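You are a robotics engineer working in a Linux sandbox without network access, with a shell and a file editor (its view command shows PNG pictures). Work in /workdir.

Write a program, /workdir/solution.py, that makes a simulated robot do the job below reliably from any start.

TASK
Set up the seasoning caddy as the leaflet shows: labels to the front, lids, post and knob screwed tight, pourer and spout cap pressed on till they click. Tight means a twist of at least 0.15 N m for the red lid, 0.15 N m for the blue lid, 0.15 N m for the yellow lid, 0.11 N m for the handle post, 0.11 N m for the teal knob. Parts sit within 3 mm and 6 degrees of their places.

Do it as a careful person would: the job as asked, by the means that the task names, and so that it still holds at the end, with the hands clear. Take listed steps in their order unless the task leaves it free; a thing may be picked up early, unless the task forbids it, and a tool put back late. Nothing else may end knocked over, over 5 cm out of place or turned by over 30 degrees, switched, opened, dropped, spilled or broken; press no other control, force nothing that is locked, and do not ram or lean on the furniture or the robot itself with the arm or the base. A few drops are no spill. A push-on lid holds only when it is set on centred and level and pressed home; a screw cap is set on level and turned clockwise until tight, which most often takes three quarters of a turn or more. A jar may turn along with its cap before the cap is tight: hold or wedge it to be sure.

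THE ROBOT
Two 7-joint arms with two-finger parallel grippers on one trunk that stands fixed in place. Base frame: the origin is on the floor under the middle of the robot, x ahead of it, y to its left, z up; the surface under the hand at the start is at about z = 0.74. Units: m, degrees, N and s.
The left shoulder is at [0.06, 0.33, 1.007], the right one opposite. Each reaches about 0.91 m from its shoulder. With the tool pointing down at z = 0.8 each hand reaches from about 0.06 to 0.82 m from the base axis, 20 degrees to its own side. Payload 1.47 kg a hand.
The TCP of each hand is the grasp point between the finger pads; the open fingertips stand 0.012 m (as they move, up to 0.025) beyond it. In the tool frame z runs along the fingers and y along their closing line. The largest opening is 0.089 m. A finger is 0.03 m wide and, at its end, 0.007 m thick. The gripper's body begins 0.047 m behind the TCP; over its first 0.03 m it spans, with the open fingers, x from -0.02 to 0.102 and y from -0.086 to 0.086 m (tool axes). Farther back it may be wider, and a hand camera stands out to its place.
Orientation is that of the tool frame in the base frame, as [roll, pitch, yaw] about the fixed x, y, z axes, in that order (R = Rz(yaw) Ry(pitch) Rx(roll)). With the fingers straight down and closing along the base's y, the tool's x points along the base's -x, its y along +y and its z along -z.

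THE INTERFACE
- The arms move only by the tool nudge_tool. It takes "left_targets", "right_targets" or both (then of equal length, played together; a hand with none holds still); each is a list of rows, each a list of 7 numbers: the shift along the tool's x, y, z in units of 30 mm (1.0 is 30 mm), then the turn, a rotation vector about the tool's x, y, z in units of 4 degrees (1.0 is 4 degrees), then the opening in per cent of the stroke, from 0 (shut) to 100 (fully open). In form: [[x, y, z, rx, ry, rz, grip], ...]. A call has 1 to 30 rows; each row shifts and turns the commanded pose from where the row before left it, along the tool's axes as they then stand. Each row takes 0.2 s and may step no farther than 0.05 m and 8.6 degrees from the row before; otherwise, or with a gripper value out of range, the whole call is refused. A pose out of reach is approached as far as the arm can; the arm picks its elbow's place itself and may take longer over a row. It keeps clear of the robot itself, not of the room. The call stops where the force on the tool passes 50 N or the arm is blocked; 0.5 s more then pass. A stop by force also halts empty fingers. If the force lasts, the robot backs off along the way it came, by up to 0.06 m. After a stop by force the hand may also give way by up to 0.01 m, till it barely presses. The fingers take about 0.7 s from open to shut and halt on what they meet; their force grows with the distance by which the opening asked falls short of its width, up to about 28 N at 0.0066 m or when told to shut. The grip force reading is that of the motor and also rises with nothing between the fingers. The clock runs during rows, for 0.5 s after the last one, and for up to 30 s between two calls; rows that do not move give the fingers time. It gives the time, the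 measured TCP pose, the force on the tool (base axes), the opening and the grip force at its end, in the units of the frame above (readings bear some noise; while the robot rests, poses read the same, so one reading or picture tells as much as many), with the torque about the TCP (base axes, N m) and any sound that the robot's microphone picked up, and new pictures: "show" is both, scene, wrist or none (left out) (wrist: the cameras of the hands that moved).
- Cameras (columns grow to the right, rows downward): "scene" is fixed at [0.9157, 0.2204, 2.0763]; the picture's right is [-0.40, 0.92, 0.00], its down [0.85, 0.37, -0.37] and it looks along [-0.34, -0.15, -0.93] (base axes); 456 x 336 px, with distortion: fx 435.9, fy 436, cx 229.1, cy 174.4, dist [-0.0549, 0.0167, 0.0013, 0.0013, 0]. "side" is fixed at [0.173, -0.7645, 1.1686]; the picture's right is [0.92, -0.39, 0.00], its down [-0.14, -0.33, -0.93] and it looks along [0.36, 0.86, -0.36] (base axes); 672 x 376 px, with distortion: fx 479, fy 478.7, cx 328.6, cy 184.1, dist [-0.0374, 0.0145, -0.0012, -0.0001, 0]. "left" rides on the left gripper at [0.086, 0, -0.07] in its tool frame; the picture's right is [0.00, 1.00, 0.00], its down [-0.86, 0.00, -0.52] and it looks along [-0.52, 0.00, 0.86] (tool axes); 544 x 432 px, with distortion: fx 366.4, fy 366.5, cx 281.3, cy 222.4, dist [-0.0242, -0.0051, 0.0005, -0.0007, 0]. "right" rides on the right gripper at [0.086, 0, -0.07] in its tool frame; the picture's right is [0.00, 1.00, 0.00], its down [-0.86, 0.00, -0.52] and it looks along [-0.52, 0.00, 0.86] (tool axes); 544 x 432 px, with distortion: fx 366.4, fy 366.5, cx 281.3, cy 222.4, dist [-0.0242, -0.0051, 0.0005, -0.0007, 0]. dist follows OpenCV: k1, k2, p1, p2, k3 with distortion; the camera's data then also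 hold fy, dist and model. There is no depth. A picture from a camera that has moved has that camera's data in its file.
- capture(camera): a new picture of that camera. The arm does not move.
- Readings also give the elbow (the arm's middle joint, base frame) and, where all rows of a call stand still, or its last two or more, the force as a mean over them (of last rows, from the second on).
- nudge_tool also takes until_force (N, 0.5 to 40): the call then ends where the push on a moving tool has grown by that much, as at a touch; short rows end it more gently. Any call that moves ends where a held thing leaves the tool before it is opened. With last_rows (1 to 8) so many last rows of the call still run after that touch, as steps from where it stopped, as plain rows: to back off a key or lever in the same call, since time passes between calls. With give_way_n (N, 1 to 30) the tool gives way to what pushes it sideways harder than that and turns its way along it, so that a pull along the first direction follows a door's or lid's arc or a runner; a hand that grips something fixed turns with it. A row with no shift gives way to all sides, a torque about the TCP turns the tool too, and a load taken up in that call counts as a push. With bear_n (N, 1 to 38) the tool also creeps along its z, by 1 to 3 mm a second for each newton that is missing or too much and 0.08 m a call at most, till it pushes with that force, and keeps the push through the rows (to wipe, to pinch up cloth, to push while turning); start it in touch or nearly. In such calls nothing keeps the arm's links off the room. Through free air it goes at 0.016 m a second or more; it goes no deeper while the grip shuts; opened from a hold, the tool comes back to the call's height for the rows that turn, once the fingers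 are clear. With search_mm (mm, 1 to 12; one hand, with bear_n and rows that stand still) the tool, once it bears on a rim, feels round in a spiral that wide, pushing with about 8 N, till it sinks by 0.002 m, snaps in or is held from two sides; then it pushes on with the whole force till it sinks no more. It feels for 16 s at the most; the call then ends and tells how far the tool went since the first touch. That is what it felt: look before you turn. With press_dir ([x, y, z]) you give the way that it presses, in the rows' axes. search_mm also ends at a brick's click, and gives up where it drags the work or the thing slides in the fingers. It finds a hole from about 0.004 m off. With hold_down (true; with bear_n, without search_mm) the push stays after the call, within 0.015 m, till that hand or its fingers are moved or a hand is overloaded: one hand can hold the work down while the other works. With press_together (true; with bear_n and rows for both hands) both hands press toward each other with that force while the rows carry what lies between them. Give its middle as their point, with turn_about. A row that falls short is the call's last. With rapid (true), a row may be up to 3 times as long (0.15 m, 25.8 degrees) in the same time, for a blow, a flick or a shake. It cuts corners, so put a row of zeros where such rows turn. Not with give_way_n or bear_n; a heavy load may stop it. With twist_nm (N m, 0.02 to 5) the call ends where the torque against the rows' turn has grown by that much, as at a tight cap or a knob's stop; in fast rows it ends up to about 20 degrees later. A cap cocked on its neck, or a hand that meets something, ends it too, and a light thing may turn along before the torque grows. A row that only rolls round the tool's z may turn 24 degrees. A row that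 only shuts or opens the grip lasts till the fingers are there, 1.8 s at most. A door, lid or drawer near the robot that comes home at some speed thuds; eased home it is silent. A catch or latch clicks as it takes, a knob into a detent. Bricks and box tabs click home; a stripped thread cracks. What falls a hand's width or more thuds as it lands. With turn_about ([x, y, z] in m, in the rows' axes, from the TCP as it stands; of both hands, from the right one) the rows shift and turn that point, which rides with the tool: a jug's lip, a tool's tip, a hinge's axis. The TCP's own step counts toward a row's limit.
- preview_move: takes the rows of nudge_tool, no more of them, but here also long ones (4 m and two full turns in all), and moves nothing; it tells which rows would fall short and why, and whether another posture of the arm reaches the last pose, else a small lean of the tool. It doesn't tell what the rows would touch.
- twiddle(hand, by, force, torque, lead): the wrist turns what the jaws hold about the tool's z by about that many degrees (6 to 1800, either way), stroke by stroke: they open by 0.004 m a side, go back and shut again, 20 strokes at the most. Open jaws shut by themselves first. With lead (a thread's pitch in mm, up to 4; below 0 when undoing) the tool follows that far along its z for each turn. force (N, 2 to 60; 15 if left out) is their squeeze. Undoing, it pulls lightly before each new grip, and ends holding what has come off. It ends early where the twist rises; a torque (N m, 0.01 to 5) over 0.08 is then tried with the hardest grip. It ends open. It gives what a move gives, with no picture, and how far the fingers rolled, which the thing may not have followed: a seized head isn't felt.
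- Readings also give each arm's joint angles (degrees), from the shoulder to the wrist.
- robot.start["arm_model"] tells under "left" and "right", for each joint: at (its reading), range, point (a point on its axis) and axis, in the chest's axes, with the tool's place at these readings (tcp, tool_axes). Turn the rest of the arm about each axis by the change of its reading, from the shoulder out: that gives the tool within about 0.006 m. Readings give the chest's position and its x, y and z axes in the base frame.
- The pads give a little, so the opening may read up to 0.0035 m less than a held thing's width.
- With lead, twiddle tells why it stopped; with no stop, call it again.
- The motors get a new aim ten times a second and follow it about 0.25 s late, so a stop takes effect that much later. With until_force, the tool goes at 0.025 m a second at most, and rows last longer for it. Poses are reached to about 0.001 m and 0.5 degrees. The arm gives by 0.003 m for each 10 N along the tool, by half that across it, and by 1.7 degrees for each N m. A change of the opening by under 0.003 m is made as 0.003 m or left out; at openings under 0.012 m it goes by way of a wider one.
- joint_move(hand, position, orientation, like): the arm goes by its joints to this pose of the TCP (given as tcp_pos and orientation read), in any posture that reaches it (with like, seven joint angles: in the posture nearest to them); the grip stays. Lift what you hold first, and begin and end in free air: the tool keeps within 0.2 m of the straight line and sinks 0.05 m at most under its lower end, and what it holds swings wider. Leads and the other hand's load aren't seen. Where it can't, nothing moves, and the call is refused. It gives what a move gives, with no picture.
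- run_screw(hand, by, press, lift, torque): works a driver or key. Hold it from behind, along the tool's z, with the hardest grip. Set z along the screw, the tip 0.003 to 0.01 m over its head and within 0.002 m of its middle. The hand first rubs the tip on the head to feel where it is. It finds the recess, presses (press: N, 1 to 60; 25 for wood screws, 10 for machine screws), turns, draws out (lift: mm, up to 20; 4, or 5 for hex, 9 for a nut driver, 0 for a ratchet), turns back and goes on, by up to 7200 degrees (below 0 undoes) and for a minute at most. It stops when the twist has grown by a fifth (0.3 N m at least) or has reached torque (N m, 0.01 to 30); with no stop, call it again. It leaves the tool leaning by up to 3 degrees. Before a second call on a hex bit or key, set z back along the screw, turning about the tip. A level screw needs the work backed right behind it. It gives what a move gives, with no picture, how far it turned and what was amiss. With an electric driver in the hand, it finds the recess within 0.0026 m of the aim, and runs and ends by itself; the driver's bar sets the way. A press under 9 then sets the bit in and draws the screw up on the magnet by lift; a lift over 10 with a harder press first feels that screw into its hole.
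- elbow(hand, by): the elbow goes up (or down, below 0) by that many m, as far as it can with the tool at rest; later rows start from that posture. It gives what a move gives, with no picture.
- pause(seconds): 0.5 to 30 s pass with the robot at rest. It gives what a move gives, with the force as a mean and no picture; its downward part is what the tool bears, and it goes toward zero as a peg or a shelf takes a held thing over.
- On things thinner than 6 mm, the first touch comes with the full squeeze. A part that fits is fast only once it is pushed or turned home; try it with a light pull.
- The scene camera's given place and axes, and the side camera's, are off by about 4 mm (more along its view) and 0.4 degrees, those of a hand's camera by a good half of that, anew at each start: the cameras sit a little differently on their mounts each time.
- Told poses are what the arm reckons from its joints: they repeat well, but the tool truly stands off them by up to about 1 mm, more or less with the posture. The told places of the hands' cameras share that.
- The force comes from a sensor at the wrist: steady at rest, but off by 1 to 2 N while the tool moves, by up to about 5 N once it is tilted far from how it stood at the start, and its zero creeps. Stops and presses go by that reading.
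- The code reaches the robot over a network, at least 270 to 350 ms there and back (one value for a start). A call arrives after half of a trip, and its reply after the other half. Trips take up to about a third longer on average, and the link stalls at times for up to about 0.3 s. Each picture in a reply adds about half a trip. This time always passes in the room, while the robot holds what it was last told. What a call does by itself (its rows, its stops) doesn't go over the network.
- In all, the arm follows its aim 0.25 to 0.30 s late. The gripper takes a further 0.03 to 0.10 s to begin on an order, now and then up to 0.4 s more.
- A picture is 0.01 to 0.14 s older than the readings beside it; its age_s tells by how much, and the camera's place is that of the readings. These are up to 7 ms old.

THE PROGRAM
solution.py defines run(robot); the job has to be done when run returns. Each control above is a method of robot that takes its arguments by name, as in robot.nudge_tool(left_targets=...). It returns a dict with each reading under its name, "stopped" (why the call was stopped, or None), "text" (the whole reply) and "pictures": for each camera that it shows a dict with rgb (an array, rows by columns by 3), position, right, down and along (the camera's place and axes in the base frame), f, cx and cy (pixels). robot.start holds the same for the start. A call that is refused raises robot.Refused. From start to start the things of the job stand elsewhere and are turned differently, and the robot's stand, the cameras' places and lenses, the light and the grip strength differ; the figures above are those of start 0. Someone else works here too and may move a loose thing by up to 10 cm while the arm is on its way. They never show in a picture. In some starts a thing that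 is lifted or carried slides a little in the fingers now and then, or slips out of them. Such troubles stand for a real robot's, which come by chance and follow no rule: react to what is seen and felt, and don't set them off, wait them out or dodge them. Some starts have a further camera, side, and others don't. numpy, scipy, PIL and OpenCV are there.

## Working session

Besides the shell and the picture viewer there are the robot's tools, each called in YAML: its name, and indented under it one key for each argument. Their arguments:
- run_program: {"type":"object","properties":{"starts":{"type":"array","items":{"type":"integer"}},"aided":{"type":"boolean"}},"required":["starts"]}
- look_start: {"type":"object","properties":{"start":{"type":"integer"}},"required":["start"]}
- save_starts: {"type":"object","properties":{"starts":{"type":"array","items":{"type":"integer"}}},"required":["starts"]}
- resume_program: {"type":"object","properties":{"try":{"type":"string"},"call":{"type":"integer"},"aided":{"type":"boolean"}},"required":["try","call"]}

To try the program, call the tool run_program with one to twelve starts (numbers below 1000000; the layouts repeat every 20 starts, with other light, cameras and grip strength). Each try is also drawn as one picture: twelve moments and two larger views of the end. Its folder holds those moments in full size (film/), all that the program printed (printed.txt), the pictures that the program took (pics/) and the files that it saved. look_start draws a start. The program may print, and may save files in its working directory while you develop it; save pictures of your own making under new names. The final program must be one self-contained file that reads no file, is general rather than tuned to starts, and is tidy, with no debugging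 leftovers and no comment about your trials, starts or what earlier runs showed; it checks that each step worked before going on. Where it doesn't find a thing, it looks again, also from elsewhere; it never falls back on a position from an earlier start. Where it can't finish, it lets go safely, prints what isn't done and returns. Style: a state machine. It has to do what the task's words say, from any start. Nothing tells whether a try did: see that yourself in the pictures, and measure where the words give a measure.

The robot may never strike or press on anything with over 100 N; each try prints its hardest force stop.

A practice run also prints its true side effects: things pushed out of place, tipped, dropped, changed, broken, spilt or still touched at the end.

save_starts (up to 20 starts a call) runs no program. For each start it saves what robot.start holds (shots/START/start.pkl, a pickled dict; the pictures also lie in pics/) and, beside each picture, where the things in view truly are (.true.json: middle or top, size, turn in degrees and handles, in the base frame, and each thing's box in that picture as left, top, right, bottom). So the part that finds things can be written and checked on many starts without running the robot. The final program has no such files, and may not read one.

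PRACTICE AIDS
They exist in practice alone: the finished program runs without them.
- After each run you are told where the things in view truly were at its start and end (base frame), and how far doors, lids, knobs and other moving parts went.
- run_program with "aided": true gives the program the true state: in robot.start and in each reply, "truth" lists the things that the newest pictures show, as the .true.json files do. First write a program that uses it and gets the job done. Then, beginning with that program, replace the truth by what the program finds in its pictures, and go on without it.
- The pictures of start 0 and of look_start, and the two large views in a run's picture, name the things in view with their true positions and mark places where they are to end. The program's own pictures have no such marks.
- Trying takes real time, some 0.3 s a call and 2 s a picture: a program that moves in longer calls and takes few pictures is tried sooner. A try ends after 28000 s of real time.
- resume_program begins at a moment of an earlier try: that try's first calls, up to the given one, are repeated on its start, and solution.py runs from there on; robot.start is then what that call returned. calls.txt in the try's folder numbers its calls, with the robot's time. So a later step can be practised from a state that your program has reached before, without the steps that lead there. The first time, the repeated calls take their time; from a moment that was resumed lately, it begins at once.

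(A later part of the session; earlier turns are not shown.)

```bash
cd /workdir; cat dev/p5_scene.py
```

```text
# The scores above which a thing counts as seen beyond doubt and as seen, and below which it counts as gone.
CLEAR, SURE, UNSURE = 0.55, 0.28, 0.2
# The contrast above which a label's bars are more than a reflection in the glass.
LABELLED = 0.19
# The gap between the table's edge and the wall, and the height of the block in which the spoon stands.
SKIRTING, SPOON_BLOCK = 0.011, 0.03


def sight(kind, T, views, others, free):
    """Fits a kind to the pictures near a pose. Gives the pose, and how well they bear it out, from 0 to 1."""
    shape = SHAPES[kind]
    T, support = fit(lambda at: outlines(shape, at, views, others), T, free)
    for view in views if kind == "sifter" else ():
        eye, ring = inward(T, view.eye), outward(T, SIFTER_HOLES)
        if np.linalg.norm(eye) < 0.25 and unit(eye)[2] > 0.6:
            centred, found = find_holes(T, view)
            if found < view.shows(ring, shape, T, others).sum() / 2 - 0.5:
                return T, 0.0
            if found > 2.2:
                T, support = centred, 1.0
    return T, math.sqrt(support * agreement(shape, T, views, others)[0])


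def find_holes(T, view):
    """Centres a sifter on the dark holes that a view shows in its top. Gives its pose and about how many they are."""
    cell, steps = 0.0004, np.arange(-50, 51)
    points = outward(T, np.stack(np.broadcast_arrays(cell * steps[:, None], cell * steps, SIFTER_HOLES[0, 2]), -1))
    shade = np.log(sample(view.image, view.project(points)).mean(axis=-1) + 8)
    spots = cv2.blur(np.minimum(cv2.morphologyEx(shade, cv2.MORPH_BLACKHAT, np.ones((15, 15))), 1), (5, 5))
    rings = np.rint(SIFTER_HOLES @ turn(UP, np.arange(0.0, 45.0, 3.0)) / cell).astype(int)
    counts = np.max([sum(spots[32 + i:69 + i, 32 + j:69 + j] for i, j, _ in ring) for ring in rings], axis=0)
    best = np.unravel_index(counts.argmax(), counts.shape)
    return T @ pose([*(np.array(best) - 18) * cell, 0]), counts.max()


def table_round(thing, views, others):
    """The share of the ground round a thing that looks like the table."""
    outline = outward(thing.pose, thing.shape.wire[::7]) * [1, 1, 0] + TABLE * UP
    away = unit((outline - thing.middle) * [1, 1, 0])
    return colour_map("table", np.vstack([outline + 0.015 * away, outline + 0.04 * away]), views, others).mean()


def sightings(kind, leans, views, others, low, high, count):
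    """The things of a kind that the pictures may show between two corners, each with a score."""
    turns = {**dict.fromkeys(POCKETS, (0, 30, 60)), "spoon": (0, 180)}.get(kind, (0,))
    for lean in leans:
        free = on_table(0.007, 3 if kind == "caddy" else 17 * (kind in PERIODS or lean % 180 > 0))
        for likely, T in likely_places(kind, resting(kind, lean), views, others, low, high, count):
            T, score = max((sight(kind, T @ standing([0, 0, 0], yaw), views, others, free)
                            for yaw in (turns if lean == 0 else (0,))), key=lambda found: found[1])
            thing = Thing(kind, T)
            score *= min(1, table_round(thing, views, others) / 0.3)
            if kind == "sifter" and lean == 0:
                score *= min(1, max([0] + [find_holes(T, view)[1] for view in views if view.shows(
                    outward(T, SIFTER_HOLES), thing.shape, T, others).sum() > 4]) / 3) ** 3
            if kind in CONTENTS and lean == 0:
                read_mouth(thing, views, others)
                score *= 1.1 * math.exp(-contents_misfit(thing, kind) / 30)
            yield (likely * score ** 2) ** (1 / 3), thing


def read_mouth(shaker, views, others):
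    """Notes what tint shows in a shaker's mouth."""
    points = outward(shaker.pose, 0.008 * heading(np.arange(0.0, 360.0, 30.0)) + 0.0858 * UP)
    for view in views:
        weight = view.shows(points, shaker.shape, shaker.pose, others) * unit(view.eye - points)[:, 2] ** 4
        shaker.mouth += np.r_[weight @ sample(view.tint, view.project(points)), weight.sum()]


def contents_misfit(shaker, kind):
    """How far a shaker is from being of this kind, by what shows in its mouth and by its label's colour."""
    label = shaker.label_hue @ unit(COLOURS[POCKETS[kind][1]][:2])
    return np.sum(((shaker.mouth[:3] / shaker.mouth[3] - CONTENTS[kind]) / [0.03, 0.03, 0.1]) ** 2) - 100 * label


def name_shakers(shakers, kinds):
    """Gives these shakers those of the kinds that suit them best, taken together."""
    names = min(itertools.permutations(kinds, len(shakers)), key=lambda order: sum(
        map(contents_misfit, shakers, order)))
    for shaker, kind in zip(shakers, names):
        shaker.kind, shaker.shape = kind, SHAPES[kind]


def side_of(bottle, number):
    """The middle of where a label would be on one of a bottle's sides, with y into the bottle."""
    return bottle.pose @ standing([0, 0, 0], 90 * number) @ pose([0, -0.0229, 0.043])


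def read_label(bottle, views, others):
    """Notes on which of a bottle's sides the two coloured bars of its label show, and in what hue."""
    across, up = np.meshgrid(np.linspace(-0.011, 0.011, 6), np.linspace(-0.016, 0.016, 17))
    kinds = CONTENTS if bottle.kind in CONTENTS else [bottle.kind]
    shades = np.array([[*unit(COLOURS[POCKETS[kind][1]][:2]), -0.4] for kind in kinds]).T
    for number, view in itertools.product(range(4), views):
        side = side_of(bottle, number)
        points = outward(side, np.stack([across, 0 * up, up], -1))
        facing = -unit(inward(side, view.eye))[1]
        if facing > 0.2 and view.shows(points.reshape(-1, 3), bottle.shape, bottle.pose, others).mean() > 0.95:
            tint = sample(view.tint, view.project(points)).mean(axis=1)
            rows = tint @ shades
            bars = np.max(np.minimum(rows[:5].max(axis=0), rows[-5:].max(axis=0)) - rows[5:-5].min(axis=0))
            if bars > max(LABELLED, bottle.bars.max()):
                bottle.label_hue = max(tint[:, :2], key=np.linalg.norm)
            bottle.bars[number] = max(bottle.bars[number], bars)
            bottle.sights[number] = max(bottle.sights[number], facing)


def label_sides(bottle):
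    """The numbers of the sides that may still bear the label, the likeliest first."""
    sides = sorted(range(4), key=lambda side: 0.3 * min(bottle.sights[side], 0.5) - bottle.bars[side])
    if bottle.bars[sides[0]] > max(LABELLED, 1.5 * bottle.bars[sides[1:]].max()):
        return sides[:1]
    return [side for side in sides if bottle.sights[side] < 0.43 or bottle.bars[side] > LABELLED] or sides


def sight_bowl(spoon, view):
    """Finds the teal D that a standing spoon's bowl shows from straight above. Gives its pose, or None."""
    steps = np.arange(-0.028, 0.028, 0.00025)
    points = np.stack(np.broadcast_arrays(steps[:, None], steps, 0.1), -1)
    teal = sample(view.image, view.project(outward(spoon.pose, points))) @ [-1, 1, 0]
    patches = ndimage.label(teal > 0.5 * np.percentile(teal, 97))[0]
    if not patches.any():
        return None
    bowl = patches == np.bincount(patches[patches > 0]).argmax()

    def overlap(T):
        across, deep = np.moveaxis((inward(T, points)[..., :2] + [0, 0.0057]) / [0.0136, 0.0118], -1, 0)
        shown = (deep > 0) & (np.hypot(across, deep) < 1)
        return np.sum(shown & bowl) / np.sum(shown | bowl)

    middle, spread = points[bowl].mean(axis=0) * [1, 1, 0], np.cov(points[bowl].T, bias=True)
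    yaw = math.degrees(math.atan2(2 * spread[0, 1], spread[0, 0] - spread[1, 1])) / 2
    T = max((standing(middle, yaw + by) @ pose([0, 0.0007, 0]) for by in (0, 180)), key=overlap)
    return spoon.pose @ T if overlap(T) > 0.72 else None


def sight_slide(thing, edges, view, others):
    """A held thing's pose, by where its imprinted edges show now. It has moved only if that is clearly so."""
    def outline_at(T):
        seen = view.shows(outward(T, edges[0]), thing.shape, T, others, 0.003)
        if not seen.any():
            return []
        outline = Outline(view, T, edges[0][seen], edges[1][seen])
        outline.length *= np.minimum(0.2 + 1.5 * np.abs(unit(outline.push)[:, 2]), 1)
        return [outline]

    axis = view.tool[:3, 1]
    slides = np.array([[*UP, 0, 0, 0], [*np.cross(axis, UP), 0, 0, 0],
                       [*np.cross(axis, (thing.pose - view.tool)[:3, 3]), *axis]])
    best, support = thing.pose, fit(outline_at, thing.pose, slides * np.array([[0.0003], [0.0003], [0.002]]))[1]
    for drops, free in (((-0.01, 0.003, 0.016, 0.029), (0.008, 0.0005, 0.005)), ((0.0,), (0.016, 0.008, 0.2))):
        T, better = max((fit(outline_at, raised(thing.pose, -drop), slides * np.array(free)[:, None])
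                         for drop in drops), key=lambda found: found[1])
        if better > max(0.38, 1.2 * support + 0.05):
            best, support = T, better
    return best


def sight_swing(spoon, view, others):
    """The pose of a held spoon, which can swing about where it is gripped, by its handle's sides and end."""
    def sides(T):
        points, tangents = spoon.shape.prisms[0].edge_points(inward(T, view.eye))
        seen = view.shows(outward(T, points), spoon.shape, T, others) & (np.abs(points[:, 2] - 0.03) < 0.022)
        return [Outline(view, T, points[seen], tangents[seen])] if seen.any() else []

    T, pivot = spoon.pose, outward(spoon.pose, spoon.grip.height * UP)
    toward = unit(inward(T, view.eye) * [1, 1, 0])
    axis = T[:3, :3] @ toward
    T, support = fit(sides, T, 0.12 * np.r_[np.cross(axis, T[:3, 3] - pivot), axis][None])
    line = outward(T, 0.0049 * toward + np.arange(0.04, -0.03, -0.0002)[:, None] * UP)
    strip = view.project(line[:, None] + np.linspace(-0.002, 0.002, 7)[:, None] * np.cross(T[:3, 2], axis))
    # The handle mirrors its surroundings, so its colour may fade. Where it ends, the colour jumps.
    tint = np.log(sample(view.image, strip).mean(axis=1) + 20) @ TINT.T * [4, 1, 1.5]
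    steps = np.linalg.norm(ndimage.gaussian_filter1d(tint, 4, axis=0, order=1), axis=1) / np.linalg.norm(
        np.gradient(strip[:, 3], axis=0), axis=1)
    end = np.argmax((steps > 0.12) & (steps == ndimage.maximum_filter1d(steps, 11)))
    if support < 0.15 or end < 20 or not view.shows(line[end - 20:end + 10], spoon.shape, T, others, 0.005).all():
        return spoon.pose
    ray, tip = unit(line[end] - view.eye), outward(T, 0.0049 * toward)
    along = ray @ (pivot - view.eye)
    depth = along + math.sqrt(max(along ** 2 + np.sum((tip - pivot) ** 2) - np.sum((view.eye - pivot) ** 2), 0))
    swing = Rotation.align_vectors([view.eye + depth * ray - pivot], [tip - pivot])[0].as_matrix()
    return pose(pivot, swing) @ pose(-pivot) @ T


def is_end_for_end(thing, view):
    """Whether a thing's bore, which is darker than the rim round it, shows at the other end than was thought."""
    sees_top = inward(thing.pose, view.eye)[2] > 0
    ends = (thing.shape.high[2] * sees_top + np.linspace(-0.004, 0.004, 9))[:, None, None] * UP
    inside, outside, darkness = BORES[thing.kind]
    rings = (outward(thing.pose, radius * heading(np.arange(0.0, 360.0, 15.0)) + ends) for radius in (inside, outside))
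    bore, rim = (sample(view.image, view.project(ring)).mean(axis=-1) + 2 for ring in rings)
    return np.any(np.median(bore, axis=1) < darkness * np.percentile(rim, 25, axis=1)) == sees_top


def first_step(places, tint, size, otherwise):
    """The first of these places, one for each row of a map, at which the tint changes all along the row."""
    change = ndimage.uniform_filter1d(tint[3:] - tint[:-3], 15, axis=1)
    steps = np.median(np.linalg.norm(change, axis=2), axis=1)
    first = np.argmax(steps > size)
    return places[first + steps[first:first + 5].argmax():][1:3].mean() if steps[first] > size else otherwise


class Scene:
    """What is known of the table: its front edge, the wall, the job's things and the relief of all else."""

    CELL = 0.01
    AXES = np.arange(0.1, 0.95, CELL), np.arange(-0.65, 0.75, CELL), TABLE + np.arange(CELL / 2, 0.28, CELL)
    VOXELS = np.stack(np.meshgrid(*AXES, indexing="ij"), -1)

    def __init__(self):
        """Until it has been seen, the wall is taken to be near, and the table full of things as tall as the post."""
        self.front, self.wall = self.AXES[0][0], 0.485
        self.things, self.decoys, self.lost, self.doubts = [], [], [], []
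        # The kinds of which one may have toppled.
        self.unsettled = set()
        self.fill(0.16)

    def fill(self, height):
        self.relief = np.full(self.VOXELS.shape[:2], round(height / self.CELL))
        self.carve([])

    def of(self, kind):
        return [thing for thing in self.things if thing.kind == kind]

    def without(self, *things):
        return [thing for thing in self.things + self.decoys if thing not in things]

    def leans(self, kind):
        """The leans at which a kind is to be expected. The cap may lie on its side from the outset."""
        return LEANS[kind][:None if kind in self.unsettled else 1 + (kind == "cap")]

    def top_of(self, thing):
        """The uppermost of the things that are mounted on a thing's axis."""
        return next((self.top_of(rider) for rider in self.things if rider.base is thing and thing.base), thing)

    def hides(self, eye, point, margin, *but):
        """Whether one of the things, but for these, comes within a margin of the line from an eye to a point."""
        return any(prism.hides(inward(thing.pose, eye), inward(thing.pose, point[None]), margin)[0]
                   for thing in self.without(*but) for prism in thing.shape.solids)

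    def missing(self):
        wanted = collections.Counter(list(SHAPES) + ["sifter"] * (len(CONTENTS) - 1))
        return list((wanted - collections.Counter(thing.kind for thing in self.things)).elements())

    def move(self, thing, T):
        """Gives a thing a new pose, and takes along what is mounted on it."""
        for rider in self.things:
            if rider.base is thing:
                self.move(rider, T @ np.linalg.solve(thing.pose, rider.pose))
        thing.pose = T

    def lose(self, thing):
        """Notes that a thing isn't where it was. What fails to be it twice in one place is something else."""
        self.lost.append(thing)
        if thing.kind != "caddy":
            self.things.remove(thing)
            thing.base = None
            known = any(other.kind == thing.kind and other.overlaps(thing) for other in self.doubts)
            (self.decoys if known else self.doubts).append(thing)

    def refit(self, thing, views, shift=0.006):
        """Corrects the place of a thing and of all on its axis, if the views bear it out. Gives their score."""
        degrees = 2 if thing.kind == "caddy" else 12 * (thing.kind in POCKETS or thing.lies)
        T, score = sight(thing.kind, thing.pose, views, self.without(thing), on_table(shift, degrees))
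        if score < CLEAR and thing.base is None:
            far, far_score = sight(thing.kind, thing.pose, views, self.without(thing), on_table(0.016, 1.5 * degrees))
            T, score = (far, far_score) if far_score > score + 0.1 else (T, score)
        lowest = thing
        while lowest.base and lowest.base.base:
            lowest = lowest.base
        if score > SURE:
            self.move(lowest, T @ np.linalg.solve(thing.pose, lowest.pose))
        return score

    def reorient(self, thing, views, leans):
        """Finds the way in which a thing rests, by trying these leans against close views. Gives their score."""
        kind, spot, others = thing.kind, outward(thing.pose, thing.shape.core) * [1, 1, 0], self.without(thing)

        def best_of(guesses):
            return max((sight(kind, T, views, others, on_table(0.016, 17 * (kind in PERIODS or abs(T[2, 2]) < 0.9)))
                        for T in guesses), key=lambda found: found[1])

        by_colour = sightings(kind, leans, views, others, spot[:2] - 0.07, spot[:2] + 0.07, 3)
        T, score = best_of([seen.pose for _, seen in by_colour] + [thing.pose] * thing.lies + [
            standing(spot, yaw) @ resting(kind, lean) for lean in leans
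            for yaw in range(0, 360 if lean % 180 else PERIODS.get(kind, 1), 30)])
        if abs(T[2, 2]) < 0.1 and kind != "spoon":
            T, score = best_of([T, Thing(kind, T).flipped()])
        score *= not self.is_mirage(Thing(kind, T))
        if score > UNSURE:
            thing.pose = T
            thing.bars[:] = thing.sights[:] = 0
        return score

    def is_gone(self, thing, views, least):
        """Corrects a thing's place. Tells whether the views show enough of that place, and no such thing there."""
        return self.refit(thing, views) < UNSURE and agreement(
            thing.shape, thing.pose, views, self.without(thing))[1] > least

    def verify(self, views, held=None):
        """Brings the loose things that these views show up to date, and loses those that aren't there."""
        loose = [thing for thing in self.things if thing.base is None and thing is not held]
        for thing in loose:
            shown = agreement(thing.shape, thing.pose, views, self.without(thing))[1]
            score = self.refit(thing, views) if shown > 0.12 else SURE
            if score < UNSURE and shown > 0.2:
                self.lose(thing)
            elif score > SURE and thing.kind in POCKETS:
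                read_label(thing, views, self.without(thing))
                read_mouth(thing, views, self.without(thing))
        shakers = [thing for thing in loose if thing.kind in CONTENTS and thing in self.things]
        name_shakers(shakers, [thing.kind for thing in shakers])

    def measure_table(self, views):
        """Finds the table's front edge, and its left one, along which the wall stands."""
        xs, ys = np.arange(0.15, 0.75, 0.002), np.arange(-0.3, 0.7, 0.002)
        points = np.stack(np.broadcast_arrays(xs[:, None], ys, TABLE), -1)
        total, count = 0.0, 1e-6
        for view in views:
            at, seen = view.plainly_shows(points, [])
            total, count = total + seen[..., None] * view.tint[at], count + seen[..., None]
        top = total / count
        self.front = first_step(xs[xs < 0.45][::-1], top[xs < 0.45][::-1, ys < 0.4], 0.22, self.front)
        left = top[xs > self.front][:, ys > 0.38].swapaxes(0, 1)
        self.wall = first_step(ys[ys > 0.38], left, 0.09, self.wall - SKIRTING) + SKIRTING

    def carve(self, views):
        """Lowers the relief to where these views see the table, or one of the job's things, through it."""
        for view in views:
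            standing_there = np.arange(self.VOXELS.shape[2]) < self.relief[..., None]
            points = self.VOXELS[standing_there]
            at, inside = view.pixels(points)
            patches = ndimage.label(cv2.medianBlur(view.likeness("table"), 5) > 0.4)[0]
            table = (patches[at] > 0) & (np.bincount(patches.ravel())[patches[at]] > 0.03 * patches.size)
            depth = view.depths(self.things)[at]
            standing_there[standing_there] = ~(inside & np.where(
                np.isfinite(depth), np.linalg.norm(points - view.eye, axis=1) < depth, table))
            self.relief = np.cumprod(standing_there, axis=2).sum(axis=2)
        for thing in self.things:
            apart = thing.shape.distance(inward(thing.pose, self.VOXELS[:, :, 0]))
            self.relief[apart < 0.01] = 0
            if thing.kind == "spoon":
                self.relief[apart < 0.05] = np.minimum(self.relief[apart < 0.05], round(SPOON_BLOCK / self.CELL))
        height = self.relief * np.outer(self.AXES[0] > self.front + 0.01, self.AXES[1] < self.wall - 2 * SKIRTING)
        # Small patches are shadows. What else stands out is either low or leans back, as the leaflet does.
        patches = ndimage.label(height, np.ones((3, 3)))[0]
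        height[np.bincount(patches.ravel())[patches] < 14] = 0
        self.fixtures = np.isin(patches, patches[height > 20])
        for i in range(1, len(height)):
            height[i] = np.minimum(height[i], np.maximum(height[i - 1] + 2, 7))
        empty = np.arange(self.VOXELS.shape[2] + 10) >= height[..., None]
        self.room = (ndimage.distance_transform_edt(empty) - 0.5) * self.CELL

    def is_mirage(self, thing):
        """Whether a thing that has fallen seems to lie where something tall stands, as the leaflet's pictures do."""
        cell = (thing.middle - self.VOXELS[0, 0, 0])[:2, None] / self.CELL
        return thing.kind in self.unsettled and ndimage.map_coordinates(self.fixtures, cell, order=0, cval=1)[0]

    def relief_gap(self, points):
        cells = (points - self.VOXELS[0, 0, 0]) / self.CELL
        return ndimage.map_coordinates(self.room, np.moveaxis(cells, -1, 0), order=1, mode="nearest")

    def gap(self, shape, T, others, within, walled=True):
        """The distance from a placed shape to the relief, these things and the wall, or `within` if larger."""
        points = outward(T, shape.wire)
        gap = min(within, self.relief_gap(points).min(), self.wall - points[:, 1].max() if walled else within)
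        for thing in others:
            gap = shape.gap(T, thing.shape, thing.pose, gap)
        return gap

    def find(self, views, low=(-1, -1), high=(1, 1)):
        """Looks for the missing things between two corners of the table."""
        low, high = np.maximum(low, [self.front - 0.01, -0.5]), np.minimum(high, [0.8, self.wall - 0.02])
        missing, found = self.missing(), []
        shakers = [kind for kind in CONTENTS if kind in missing]
        for needed in (0.4, 0.36, 0.2):
            sought = ["caddy"] if "caddy" in missing and needed == 0.4 else missing
            spare = [kind for kind in shakers if kind in missing]
            pool = [sighting for kind in sorted(set(sought)) for sighting in sightings(
                kind, self.leans(kind), views, self.without(), low, high, sought.count(kind) + 2)]
            for score, thing in sorted(pool, key=lambda sighting: -sighting[0]):
                wanted = thing.kind if thing.kind in missing or thing.kind not in spare else next(
                    (kind for kind in spare if kind in missing), None)
                if score > needed and wanted in missing and not (
                        self.is_mirage(thing) or any(map(thing.overlaps, self.without()))):
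                    missing.remove(wanted)
                    thing.inspected &= wanted not in self.unsettled and score > SURE
                    found.append(thing)
                    self.things.append(thing)
        name_shakers([thing for thing in found if thing.kind in CONTENTS], shakers)

    def follow_caddy(self, caddy, views):
        """Looks for a caddy that has been moved, with all that is on it."""
        others = [thing for thing in self.without(caddy) if thing.base is None]
        near = sightings("caddy", (0,), views, others, caddy.middle[:2] - 0.13, caddy.middle[:2] + 0.13, 3)
        score, seen = max(near, key=lambda sighting: sighting[0], default=(0, None))
        if score > UNSURE:
            self.move(caddy, seen.pose)
```

```bash
cd /workdir; cat dev/p8_steps.py dev/p9_job.py | head -330
```

```text
class Step:
    """One part's place in the leaflet, under that number. Lengths are given in mm.

    `place` is where it ends on its base; it sinks `sunk` into that, and comes to `rest` that far above its
    place before it is screwed (at that `pitch`, to that `torque` in N m) or pressed on."""

    def __init__(self, number, kind, base, place, sunk, rest=0.0, pitch=None, torque=None, pressed=False):
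        self.number, self.kind, self.base = number, kind, base
        self.pitch, self.torque, self.pressed = pitch, torque, pressed
        self.place, self.sunk, self.rest = pose(np.array(place) / 1000), sunk / 1000, rest / 1000
        self.depth = self.sunk - self.rest
        self.name = f"{kind} on the {base}"
        self.tries = 0


def leaflet():
    return [*(Step(2, kind, "caddy", (x, 0, 10), 20) for kind, (x, _) in POCKETS.items()),
            *(Step(3, "sifter", shaker, (0, 0, 78), 8, 2.7) for shaker in CONTENTS),
            *(Step(4, POCKETS[shaker][1] + " lid", shaker, (0, 0, 75), 20, 4.5, 4.0, 0.36) for shaker in CONTENTS),
            Step(5, "pourer", "cruet", (0, 0, 100), 12, 1, pressed=True),
            Step(6, "cap", "pourer", (0, 0, 24), 14, 2, pressed=True),
            Step(7, "post", "caddy", (0, 20, 30), 14, 6, 1.25, 0.3),
            Step(8, "knob", "post", (0, 0, 130), 12, 9, 1.25, 0.3),
            Step(9, "spoon", "caddy", (0, -34, 30), 28)]


class Job:
    """A state machine. Each state is a method that does one thing, checks it and gives the next state."""

    MOST_TRIES, MOST_TROUBLES = 10, 25
    TOUR_SHIFTS = ((0.1, 0.06), (-0.06, -0.07), (0.12, -0.1), (0, 0))

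    def __init__(self, robot):
        self.body, self.scene = Body(robot), Scene()
        self.planner = Planner(self.body, self.scene)
        self.pilot = Pilot(self.body, self.planner)
        self.todo = leaflet()
        self.tours = self.troubles = 0
        # The part in work, the hand that works on it, and that hand's stance and opening for the next touch.
        self.part = self.hand = self.stance = self.opening = None
        # Where the part is to be set down if that isn't on its base, and where it was taken from.
        self.spot = self.origin = None
        # Its edges as they showed between the fingers, and the degrees by which it has been turned on its thread.
        self.edges, self.turned = None, 0.0
        # How often it has failed to go in since it was taken, and how far it has moved in the fingers.
        self.misses, self.slid = 0, 0.0
        # Whether it has been taken so that it must go to the other hand first.
        self.passes = False

    def run(self):
        state = self.survey
        while state:
            try:
                state = state()
            except (Trouble, ArithmeticError, LookupError, TypeError, ValueError, cv2.error) as trouble:
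                print(f"Trouble in '{state.__name__}': {trouble}")
                self.troubles += 1
                ends = {self.give_up: self.finish, self.finish: None}
                state = ends.get(state, self.recover if self.troubles < self.MOST_TROUBLES else self.give_up)

    @property
    def step(self):
        return next(step for step in self.todo if step.kind == self.part.kind)

    @property
    def base(self):
        return self.scene.of(self.step.base)[0]

    @property
    def hold(self):
        """The part's pose in the frame of the tool that holds it, or None."""
        load = self.pilot.loads.get(self.hand)
        return load and load[1]

    def goal(self):
        side = label_sides(self.part)[0] if self.part.kind in POCKETS else 0
        return self.base.pose @ self.step.place @ standing([0, 0, 0], -90 * side)

    def survey(self):
        """Tours the table with both cameras and finds the things on it."""
        views = []
        for hand in HANDS:
            self.pilot.park(hand)
        for hand in HANDS[::-1]:
            self.body.set_opening(hand, WIDE)
            views += self.body.cameras[hand].calibrate([self.body.look(hand)] + self.pilot.tour(hand))
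        self.scene.measure_table(views)
        self.scene.find(views)
        self.scene.verify(views)
        self.scene.fill(0.28)
        self.scene.carve(views)
        self.tours = 1
        return self.choose

    def choose(self):
        """Picks the next part in the leaflet's order; within one number, the one nearest to its place."""
        if not self.todo:
            return self.finish
        steps = [step for step in self.todo if step.number == self.todo[0].number]
        if self.scene.lost or {"caddy", *(step.kind for step in steps)} & set(self.scene.missing()):
            return self.search
        if self.part in self.scene.things and (self.hold is not None or self.part.base):
            self.step.tries += 1
        else:
            def effort(step, thing):
                place = self.scene.of(step.base)[0].pose @ step.place
                return step.tries + np.linalg.norm(thing.middle - place[:3, 3])

            step, self.part = min(((step, thing) for step in steps for thing in self.scene.of(step.kind)
                                   if thing.base is None), key=lambda pair: effort(*pair))
            self.todo.sort(key=lambda other: other is not step)
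            step.tries += 1
        if self.step.tries > self.MOST_TRIES:
            return self.give_up
        if self.hold is not None:
            return self.carry
        if self.part.base:
            return self.come_over if self.step.pitch or self.step.pressed else self.check
        return self.inspect

    def search(self):
        """Looks round the place where a thing was lost, or else over the whole table from new places."""
        if self.scene.lost:
            thing = self.scene.lost[0]
            views = self.pilot.overlook(thing.middle)
            self.scene.lost.remove(thing)
            if thing.kind == "caddy":
                self.scene.follow_caddy(thing, views)
            self.scene.verify(views, self.part if self.hold is not None else None)
            self.scene.find(views, thing.middle[:2] - 0.17, thing.middle[:2] + 0.17)
        elif self.tours > 2 * len(self.TOUR_SHIFTS):
            return self.give_up
        else:
            shift = self.TOUR_SHIFTS[self.tours % len(self.TOUR_SHIFTS) - 1]
            views = [view for hand in HANDS for view in self.pilot.tour(hand, shift)]
            self.tours += 1
            if self.tours > len(self.TOUR_SHIFTS):
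                self.scene.unsettled.update(self.scene.missing())
            self.scene.verify(views)
            self.scene.find(views)
        self.scene.carve(views)
        return self.choose

    def inspect(self):
        """Looks closely at what tells how the part rests and how it is turned."""
        part = self.part
        if not part.inspected:
            part.inspected = part.kind == "spoon" and not part.lies and self.look_at_bowl() or self.look_all_round()
            if not part.inspected:
                self.scene.lose(part)
        for side in label_sides(part) if part.kind in POCKETS and part.inspected else ():
            if len(label_sides(part)) > 1 and side in label_sides(part):
                self.look_for_label(side)
        return self.choose if self.scene.lost else self.plan

    def look_from(self, point, ways):
        """A list with a close view of a point on the part, from one of these directions."""
        eyes = [point + far * unit(way) for way in ways for far in (0.15, 0.2)]
        views = self.pilot.peek(point, [eye for eye in eyes if not self.scene.hides(eye, point, 0.005, self.part)]
                                or eyes)
        self.scene.verify(views, self.part)
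        return views

    def look_all_round(self):
        """Finds how the part rests by looks from above and aslant, and tells whether it is there at all."""
        part = self.part
        above = self.look_from(outward(part.pose, part.shape.wire[:, 2].max() * UP) if not part.lies else part.middle,
                               [UP]) or self.look_from(part.middle, UP + 0.4 * heading(np.arange(0, 360, 60)))
        if above and self.scene.reorient(part, above, self.scene.leans(part.kind)) < UNSURE:
            return False
        leans = [lean for lean in self.scene.leans(part.kind)
                 if not above or part.kind not in BORES or bool(lean % 180) == part.lies]
        side = part.pose[:3, 2 if part.kind in BORES else 0]
        sides = [side, -side] if part.lies else heading(np.arange(0, 360, 60))
        views = above + self.look_from(part.middle, [UP + side for side in sides])
        if views and self.scene.reorient(part, views, leans) < UNSURE:
            return False
        if views and part.kind in BORES and is_end_for_end(part, views[-1 if part.lies else 0]):
            part.pose = part.flipped()
            self.scene.refit(part, views)
        return part.kind != "spoon" or part.lies or self.look_at_bowl()

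    def look_for_label(self, side):
        frame = side_of(self.part, side)
        ways = [unit([aside, -out, 1]) for out in (0.65, 0.95) for aside in (0, 0.45, -0.45)]
        eyes = [eye for eye in outward(frame, 0.26 * np.array(ways))
                if not self.scene.hides(eye, frame[:3, 3] - 0.018 * UP, 0.012, self.part)]
        views = self.pilot.peek(frame[:3, 3], eyes)
        self.scene.verify(views)
        if self.part.base:
            read_label(self.part, views, self.scene.without(self.part))

    def look_at_bowl(self):
        """Takes the spoon's pose from a look from straight above, and tells whether that worked."""
        for view in self.look_from(outward(self.part.pose, 0.1 * UP), [UP]):
            T = sight_bowl(self.part, view)
            if T is not None:
                self.part.pose = T
                return True
        return False

    def plan(self):
        """Finds a way to take the part to its place, if need be by way of a free spot or of the other hand."""
        part, step, planner = self.part, self.step, self.planner
        awkward = part.kind in SPARE_GRIPS and tilt_of(part.pose) > (45 if part.kind == "spoon" else 135)
        part.grip = (SPARE_GRIPS if awkward else GRIPS)[part.kind]
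        task = part, self.goal(), step.sunk, bool(step.pitch)
        unread = part.kind in POCKETS and len(label_sides(part)) > 1
        direct = None if unread or awkward else planner.transfer(*task)
        transfer = direct or not awkward and planner.relay(*task) or planner.exchange(part)
        if not transfer:
            views = self.pilot.overlook(part.middle)
            self.scene.verify(views)
            self.scene.carve(views)
            part.inspected &= not part.lies
            raise Trouble(f"no way to take the {part.kind} to its place")
        self.hand, self.opening, self.stance = transfer.hand, transfer.opening, transfer.pick
        self.spot, self.passes = None if direct else transfer.goal, transfer.goal is None
        return self.approach

    def come_over(self):
        """Finds a stance on the axis of a part that sits on its base, to screw it or to press it on."""
        part, options = self.part, []
        for hand in HANDS:
            if self.step.pressed:
                top = pose((part.shape.high[2] + fingertips(0)) * UP, pointing_down(0))
                tools = [part.pose @ standing([0, 0, 0], yaw) @ top for yaw in part.grip.turns]
                found = [(WIDE / 2, stance) for stance in self.planner.stances(
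                    hand, tools, 0, self.scene.without(part, part.base), (0.035, 0.02))]
            else:
                found = self.planner.picks(hand, part, grasps(part.grip)[0][1], part.grip.turns)
            options += [(stance.cost + self.body.is_home(hand), hand, opening, stance) for opening, stance in found]
        if not options:
            raise Trouble(f"no hand gets over the {part.kind}")
        _, self.hand, self.opening, self.stance = min(options, key=lambda option: option[0])
        return self.approach

    def approach(self):
        """Comes down to hover over the part, looking on the way, and lines the hand up with it."""
        body, hand, part = self.body, self.hand, self.part
        kind, grasp = part.kind, np.linalg.solve(part.pose, self.stance.tool)
        down = self.pilot.set_out(hand, self.stance.q, self.opening)
        if not down:
            raise Trouble(f"no clear way to the {kind}")
        for corners in ([], down):
            body.glide(hand, corners)
            view = body.look(hand)
            self.scene.verify([view])
            if self.scene.lost or part.kind != kind:
                return self.recover
        if self.scene.is_gone(part, [view], 0.03):
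            self.scene.lose(part)
            return self.recover
        self.stance = self.stance._replace(tool=part.pose @ grasp)
        body.glide(hand, [raised(self.stance.tool, self.stance.rise)])
        self.scene.unsettled.add(kind)
        if part.base and self.step.pressed:
            return self.press
        if body.lower(hand, self.stance.rise, self.stance.rise - 0.004) and (
                body.tool(hand) - self.stance.tool)[2, 3] > 0.002:
            raise Trouble(f"the fingers met something on their way down to the {kind}")
        return self.screw if part.base else self.grasp

    def is_gripped(self):
        return -0.005 < self.body.opening(self.hand) - self.part.grip.width < 0.003

    def grasp(self):
        """Shuts the fingers on the part and lifts it."""
        body, hand, part = self.body, self.hand, self.part
        body.set_opening(hand, 0)
        if not self.is_gripped():
            body.set_opening(hand, self.opening)
            part.inspected = False
            raise Trouble(f"the fingers don't have the {part.kind} by its width")
        self.origin = part.pose
        self.note_hold()
        body.glide(hand, [raised(body.tool(hand), self.stance.rise)], 0.01)
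        self.measure_hold(body.look(hand))
        return self.hand_over if self.passes else self.carry

    def note_hold(self):
        """Notes how the part sits, and shows, between fingers that have just shut on it."""
        part, view = self.part, self.body.look(self.hand)
        hold = np.linalg.solve(view.tool, part.pose)
        hold[1, 3] -= outward(hold, part.grip.height * UP)[1]
        self.edges = imprint(part.shape, view.tool @ hold, view, self.scene.without(part))
        self.pilot.loads[self.hand] = part, hold
        self.misses, self.slid = 0, 0.0

    def measure_hold(self, view):
        """Sees how the part sits in the fingers. Gives how far it has moved in them since the last look."""
        part, others = self.part, self.scene.without(self.part)
        if not self.is_gripped():
            raise Trouble(f"the {part.kind} has left the fingers")
        part.pose = before = view.tool @ self.hold
        if self.edges:
            part.pose = sight_slide(part, self.edges, view, others)
        if part.grip is GRIPS["spoon"]:
            part.pose = sight_swing(part, view, others)
        if part.kind in POCKETS:
            read_label(part, [view], others)
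        self.pilot.loads[self.hand] = part, np.linalg.solve(view.tool, part.pose)
        moved = np.linalg.norm(outward(part.pose, part.shape.wire) - outward(before, part.shape.wire), axis=1).max()
        self.slid += moved
        return moved

    def hand_over(self):
        """Holds the part out high over the table, for the other hand to take it from its top."""
        body, part, giver, taker = self.body, self.part, self.hand, other_hand(self.hand)
        self.passes, self.spot, grip = False, self.origin, GRIPS[part.kind]
        meeting = self.planner.meeting(giver, part, self.hold)
        if not meeting:
            raise Trouble(f"the hands can't meet with the {part.kind}")
        for hand in (giver, taker):
            self.pilot.park(hand)
        body.glide(giver, [meeting.offer @ WAITING, meeting.offer])
        body.set_opening(taker, grip.width + 2 * PLAY)
        self.measure_hold(body.look(giver))
        tool = part.pose @ meeting.grasp
        body.glide(taker, [tool @ WAITING, tool @ pose([0, 0, -0.04])])
        if not body.follow(taker, between(body.tool(taker), tool, 0.003), until_force=4):
            body.set_opening(taker, 0)
        has_it = body.grips[taker] == 0 and -0.005 < body.opening(taker) - grip.width < 0.003
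        leaver = giver if has_it else taker
        body.set_opening(leaver, (part.grip if has_it else grip).width + 2 * PLAY)
        if has_it:
            self.pilot.loads[giver], self.pilot.loads[taker] = None, (part, np.linalg.inv(meeting.grasp))
            self.hand, part.grip, self.edges = taker, grip, None
```

```bash
cd /workdir; cat dev/p8_steps.py dev/p9_job.py | tail -n +331
```

```text
            self.spot = None if part.kind == "spoon" else next(self.planner.rests(part, yaw_of(self.goal())), None)
        for hand in (leaver, other_hand(leaver)):
            body.glide(hand, [body.tool(hand) @ WAITING], 0.01)
            body.glide(hand, [HOMES[hand]])
        if not has_it:
            raise Trouble(f"the {taker} hand didn't get hold of the {part.kind}")
        part.pose = body.tool(taker) @ self.hold
        self.note_hold()
        return self.carry

    def carry(self):
        """Takes the part to hover over its place or, if it can't go there as it is held, over the table."""
        retake = self.misses >= 2 and self.part.kind != "spoon"
        first = [] if retake and self.spot is None else [self.spot]
        spots = self.planner.rests(self.part, yaw_of(self.goal()))
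        for spot in itertools.chain(first, spots, [self.origin, raised(self.origin, 0.008)]):
            goal, sunk = (self.goal(), self.step.sunk) if spot is None else (spot, 0.0)
            for stance in self.planner.places(self.hand, self.part, self.hold, goal, sunk)[:3]:
                if self.pilot.travel(self.hand, stance.q):
                    self.stance, self.spot = stance, spot
                    return self.seat if spot is None else self.set_down
        raise Trouble(f"no way on with the {self.part.kind}")

    def set_down(self):
        """Lowers the part till it stands on the table, and lets go."""
        body, hand, part = self.body, self.hand, self.part
        if self.measure_hold(body.look(hand)) > 0.003:
            return self.choose
        body.lower(hand, self.stance.rise + 0.006, self.stance.rise - 0.006)
        part.pose = pose([*(body.tool(hand) @ self.hold)[:2, 3], self.spot[2, 3]], self.spot[:3, :3])
        part.inspected = not self.misses and part.kind != "spoon"
        self.let_go()
        self.scene.verify([body.look(hand)], None if part.inspected else part)
        return self.choose

    def let_go(self):
        self.body.set_opening(self.hand, self.part.grip.width + PLAY)
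        self.pilot.loads[self.hand] = None
        top = outward(self.part.pose, self.part.shape.wire)[:, 2].max()
        tips = outward(self.body.tool(self.hand), gripper(self.body.opening(self.hand)).wire)[:, 2].min()
        self.pilot.rise(self.hand, top - tips + 0.03)

    def seat(self):
        """Lines the part up with its base by one picture of both, and sets it in."""
        body, hand, part, step, base = self.body, self.hand, self.part, self.step, self.base
        place = np.linalg.solve(base.pose, self.stance.tool @ self.hold)
        view = body.look(hand)
        slid = self.measure_hold(view)
        self.scene.verify([view], part)
        if self.scene.lost:
            return self.recover
        if slid > 0.003:
            return self.choose
        if base.base:
            self.scene.refit(self.scene.top_of(base), [view], 0.004)
        aside = pose(0.002 * (self.misses > 1) * heading(120.0 * self.misses))
        body.glide(hand, [aside @ raised(base.pose @ place @ np.linalg.inv(self.hold), self.stance.rise)])
        body.heard = ""
        body.lower(hand, self.height_left() + 0.003, self.height_left() - step.depth - 0.003, 5)
        body.ease_in(hand, self.height_left())
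        return self.feel_in if self.is_on_rim() else self.settle

    def height_left(self):
        """How far the held part is above where it comes to rest on its base."""
        return (self.body.tool(self.hand) @ self.hold - self.goal())[2, 3] - self.step.rest

    def is_on_rim(self):
        """Whether the hand is too high for the part to be in its seat, even if it has slid in the fingers."""
        limit = max(0.0035, 0.45 * self.step.depth)
        if self.height_left() > limit:
            self.measure_hold(self.body.look(self.hand))
        return self.height_left() > limit

    def feel_in(self):
        """Feels for the seat with a part that is on its rim. The spoon would only swing, so it is lifted anew."""
        if self.part.kind != "spoon":
            self.body.feel_round(self.hand)
            self.body.ease_in(self.hand, self.height_left())
        if self.is_on_rim():
            self.misses += 1
            raise Trouble(f"the {self.part.kind} doesn't go into the {self.base.kind}")
        return self.settle

    def settle(self):
        """Leaves the part in its seat, unless it is to be screwed and the fingers have it right for that."""
        part, step = self.part, self.step
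        part.base, part.pose, self.turned = self.base, raised(self.goal(), step.rest), 0.0
        if step.pitch and self.hold[2, 2] < -0.999 and abs(self.hold[0, 3]) < 0.002 and self.slid < 0.003:
            self.pilot.loads[self.hand] = None
            return self.screw
        self.let_go()
        if step.pressed and "snap" in self.body.heard:
            return self.tick_off
        return self.come_over if step.pitch or step.pressed else self.check

    def screw(self):
        """Turns the part clockwise till it stops. One that stops at once sits askew on its thread."""
        for _ in range(4):
            stopped, turned = self.body.twiddle(self.hand, 1080, self.step.pitch)
            self.turned += turned
            if stopped:
                return self.tighten if self.turned > 200 else self.unscrew
        self.part.base, self.part.pose = None, raised(self.goal(), self.step.rest)
        raise Trouble(f"the {self.part.kind} turns without getting tight")

    def tighten(self):
        """Twists on in small steps, reading the torque at rest, till it is well above what is asked."""
        body, hand, wanted = self.body, self.hand, self.step.torque
        tool = body.tool(hand)
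        if self.planner.glides(hand, body.joints(hand), [tool @ standing([0, 0, 0], 30)]) is None:
            body.glide(hand, [tool @ standing([0, 0, 0], -35)])
        idle, torque, turned = body.twist(hand), 0.0, 0.0
        body.set_opening(hand, 0)
        while torque < wanted and turned < 30:
            degrees = np.clip((wanted - torque) / 0.25, 0.4, 1.3)
            body.nudge(hand, np.radians([[0, 0, 0, 0, 0, degrees], [0] * 6, [0] * 6]))
            torque, turned = max(torque, body.twist(hand) - idle), turned + degrees
        self.part.pose = self.goal()
        self.let_go()
        if torque < 0.65 * wanted:
            raise Trouble(f"the {self.part.kind} took only {torque:.2f} N m")
        return self.tick_off

    def press(self):
        """Presses on the part's top with the shut fingertips, harder and harder, till it clicks."""
        body, hand = self.body, self.hand
        body.set_opening(hand, 0)
        body.heard = ""
        if not body.lower(hand, self.stance.rise + 0.006, self.stance.rise - 0.006):
            raise Trouble(f"the fingertips don't meet the {self.part.kind}")
        for force in (15, 22, 30, 38):
            if "snap" not in body.heard:
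                body.hold_still(hand, 8, bear_n=force, give_way_n=2)
        if "snap" not in body.heard:
            body.follow(hand, between(body.tool(hand), raised(body.tool(hand), -0.016), 0.001), until_force=40)
        self.pilot.rise(hand, 0.045)
        body.set_opening(hand, WIDE / 2)
        if "snap" not in body.heard and self.step.tries < 3:
            raise Trouble(f"the {self.part.kind} didn't click")
        return self.tick_off if "snap" in body.heard else self.check

    def is_in_place(self, views):
        part = self.part
        if self.base.kind == "caddy":
            self.scene.refit(self.base, views, 0.003)
        part.pose = self.goal()
        return bool(views) and self.scene.refit(part, views, 0.003) > SURE

    def check(self):
        """Looks whether the part sits in its place, and turned as it should be."""
        part, base, right = self.part, self.base, True
        eyes = part.middle + 0.2 * unit(UP + 0.5 * heading(np.arange(0, 360, 60)))
        if not (self.look_at_bowl() if part.kind == "spoon" else self.is_in_place([self.body.look(self.hand)])
                or self.is_in_place(self.pilot.peek(part.middle, eyes))):
            self.scene.lose(part)
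            raise Trouble(f"the {part.kind} isn't on the {base.kind}")
        if part.kind in POCKETS:
            side = label_sides(part)[0]
            if part.bars[side] < LABELLED:
                self.look_for_label(side)
            right = label_sides(part)[0] == side
        if part.kind == "spoon":
            off = np.linalg.solve(self.goal(), part.pose)
            right = abs(yaw_of(off)) < 4 and np.linalg.norm(off[:3, 3]) < 0.005
        if right:
            return self.tick_off
        print(f"The {part.kind} sits the wrong way, so it is taken out again.")
        part.base = None
        return self.choose

    def tick_off(self):
        print(f"Done: {self.step.name}.")
        self.part.pose = self.part.pose if self.part.kind in POCKETS else self.goal()
        self.todo.remove(self.step)
        self.scene.unsettled.discard(self.part.kind)
        self.part = None
        return self.choose

    def unscrew(self):
        """Frees a part that has jammed on its thread, to set it on anew."""
        self.body.twiddle(self.hand, -self.turned - 120, self.step.pitch)
        self.part.base, self.part.pose, self.spot = None, raised(self.goal(), self.step.rest), None
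        self.step.tries += 1
        return self.grasp if self.step.tries <= self.MOST_TRIES else self.recover

    def recover(self):
        """Notes a part that has left the fingers, and takes the hand up out of the way."""
        if self.tours == 0:
            return self.survey
        if self.hold is not None:
            self.body.hold_still(self.hand, 4)
            self.part.pose = self.body.tool(self.hand) @ self.hold
            if not self.is_gripped():
                self.pilot.loads[self.hand] = None
                if np.linalg.norm((self.part.pose - self.goal())[:2, 3]) < 0.008:
                    self.part.base, self.part.pose = self.base, raised(self.goal(), self.step.rest)
                else:
                    self.scene.lose(self.part)
        for hand in HANDS:
            if not self.body.is_home(hand):
                if not self.pilot.loads[hand] and self.body.grips[hand] == 0 and self.body.opening(hand) > 0.005:
                    self.body.set_opening(hand, self.body.opening(hand) + PLAY)
                self.pilot.rise(hand, np.clip(TABLE + 0.22 - self.body.tool(hand)[2, 3], 0.02, 0.08))
        return self.choose

    def give_up(self):
        """Sets down what is held on a free spot, or else straight below the hand."""
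        self.spot = self.origin
        with contextlib.suppress(Trouble):
            for _ in range(3):
                if self.hold is not None and self.carry() == self.set_down:
                    self.set_down()
        if self.hold is not None:
            self.body.lower(self.hand, self.body.tool(self.hand)[2, 3] - TABLE)
            self.let_go()
        return self.finish

    def finish(self):
        """Takes both hands out of the way, and reports."""
        for hand in HANDS:
            try:
                self.pilot.park(hand)
            except Trouble as trouble:
                print(f"The {hand} hand stays where it is: {trouble}")
        print("Not done: " + ", ".join(step.name for step in self.todo) + "." if self.todo else "The caddy is set up.")


def run(robot):
    Job(robot).run()
```

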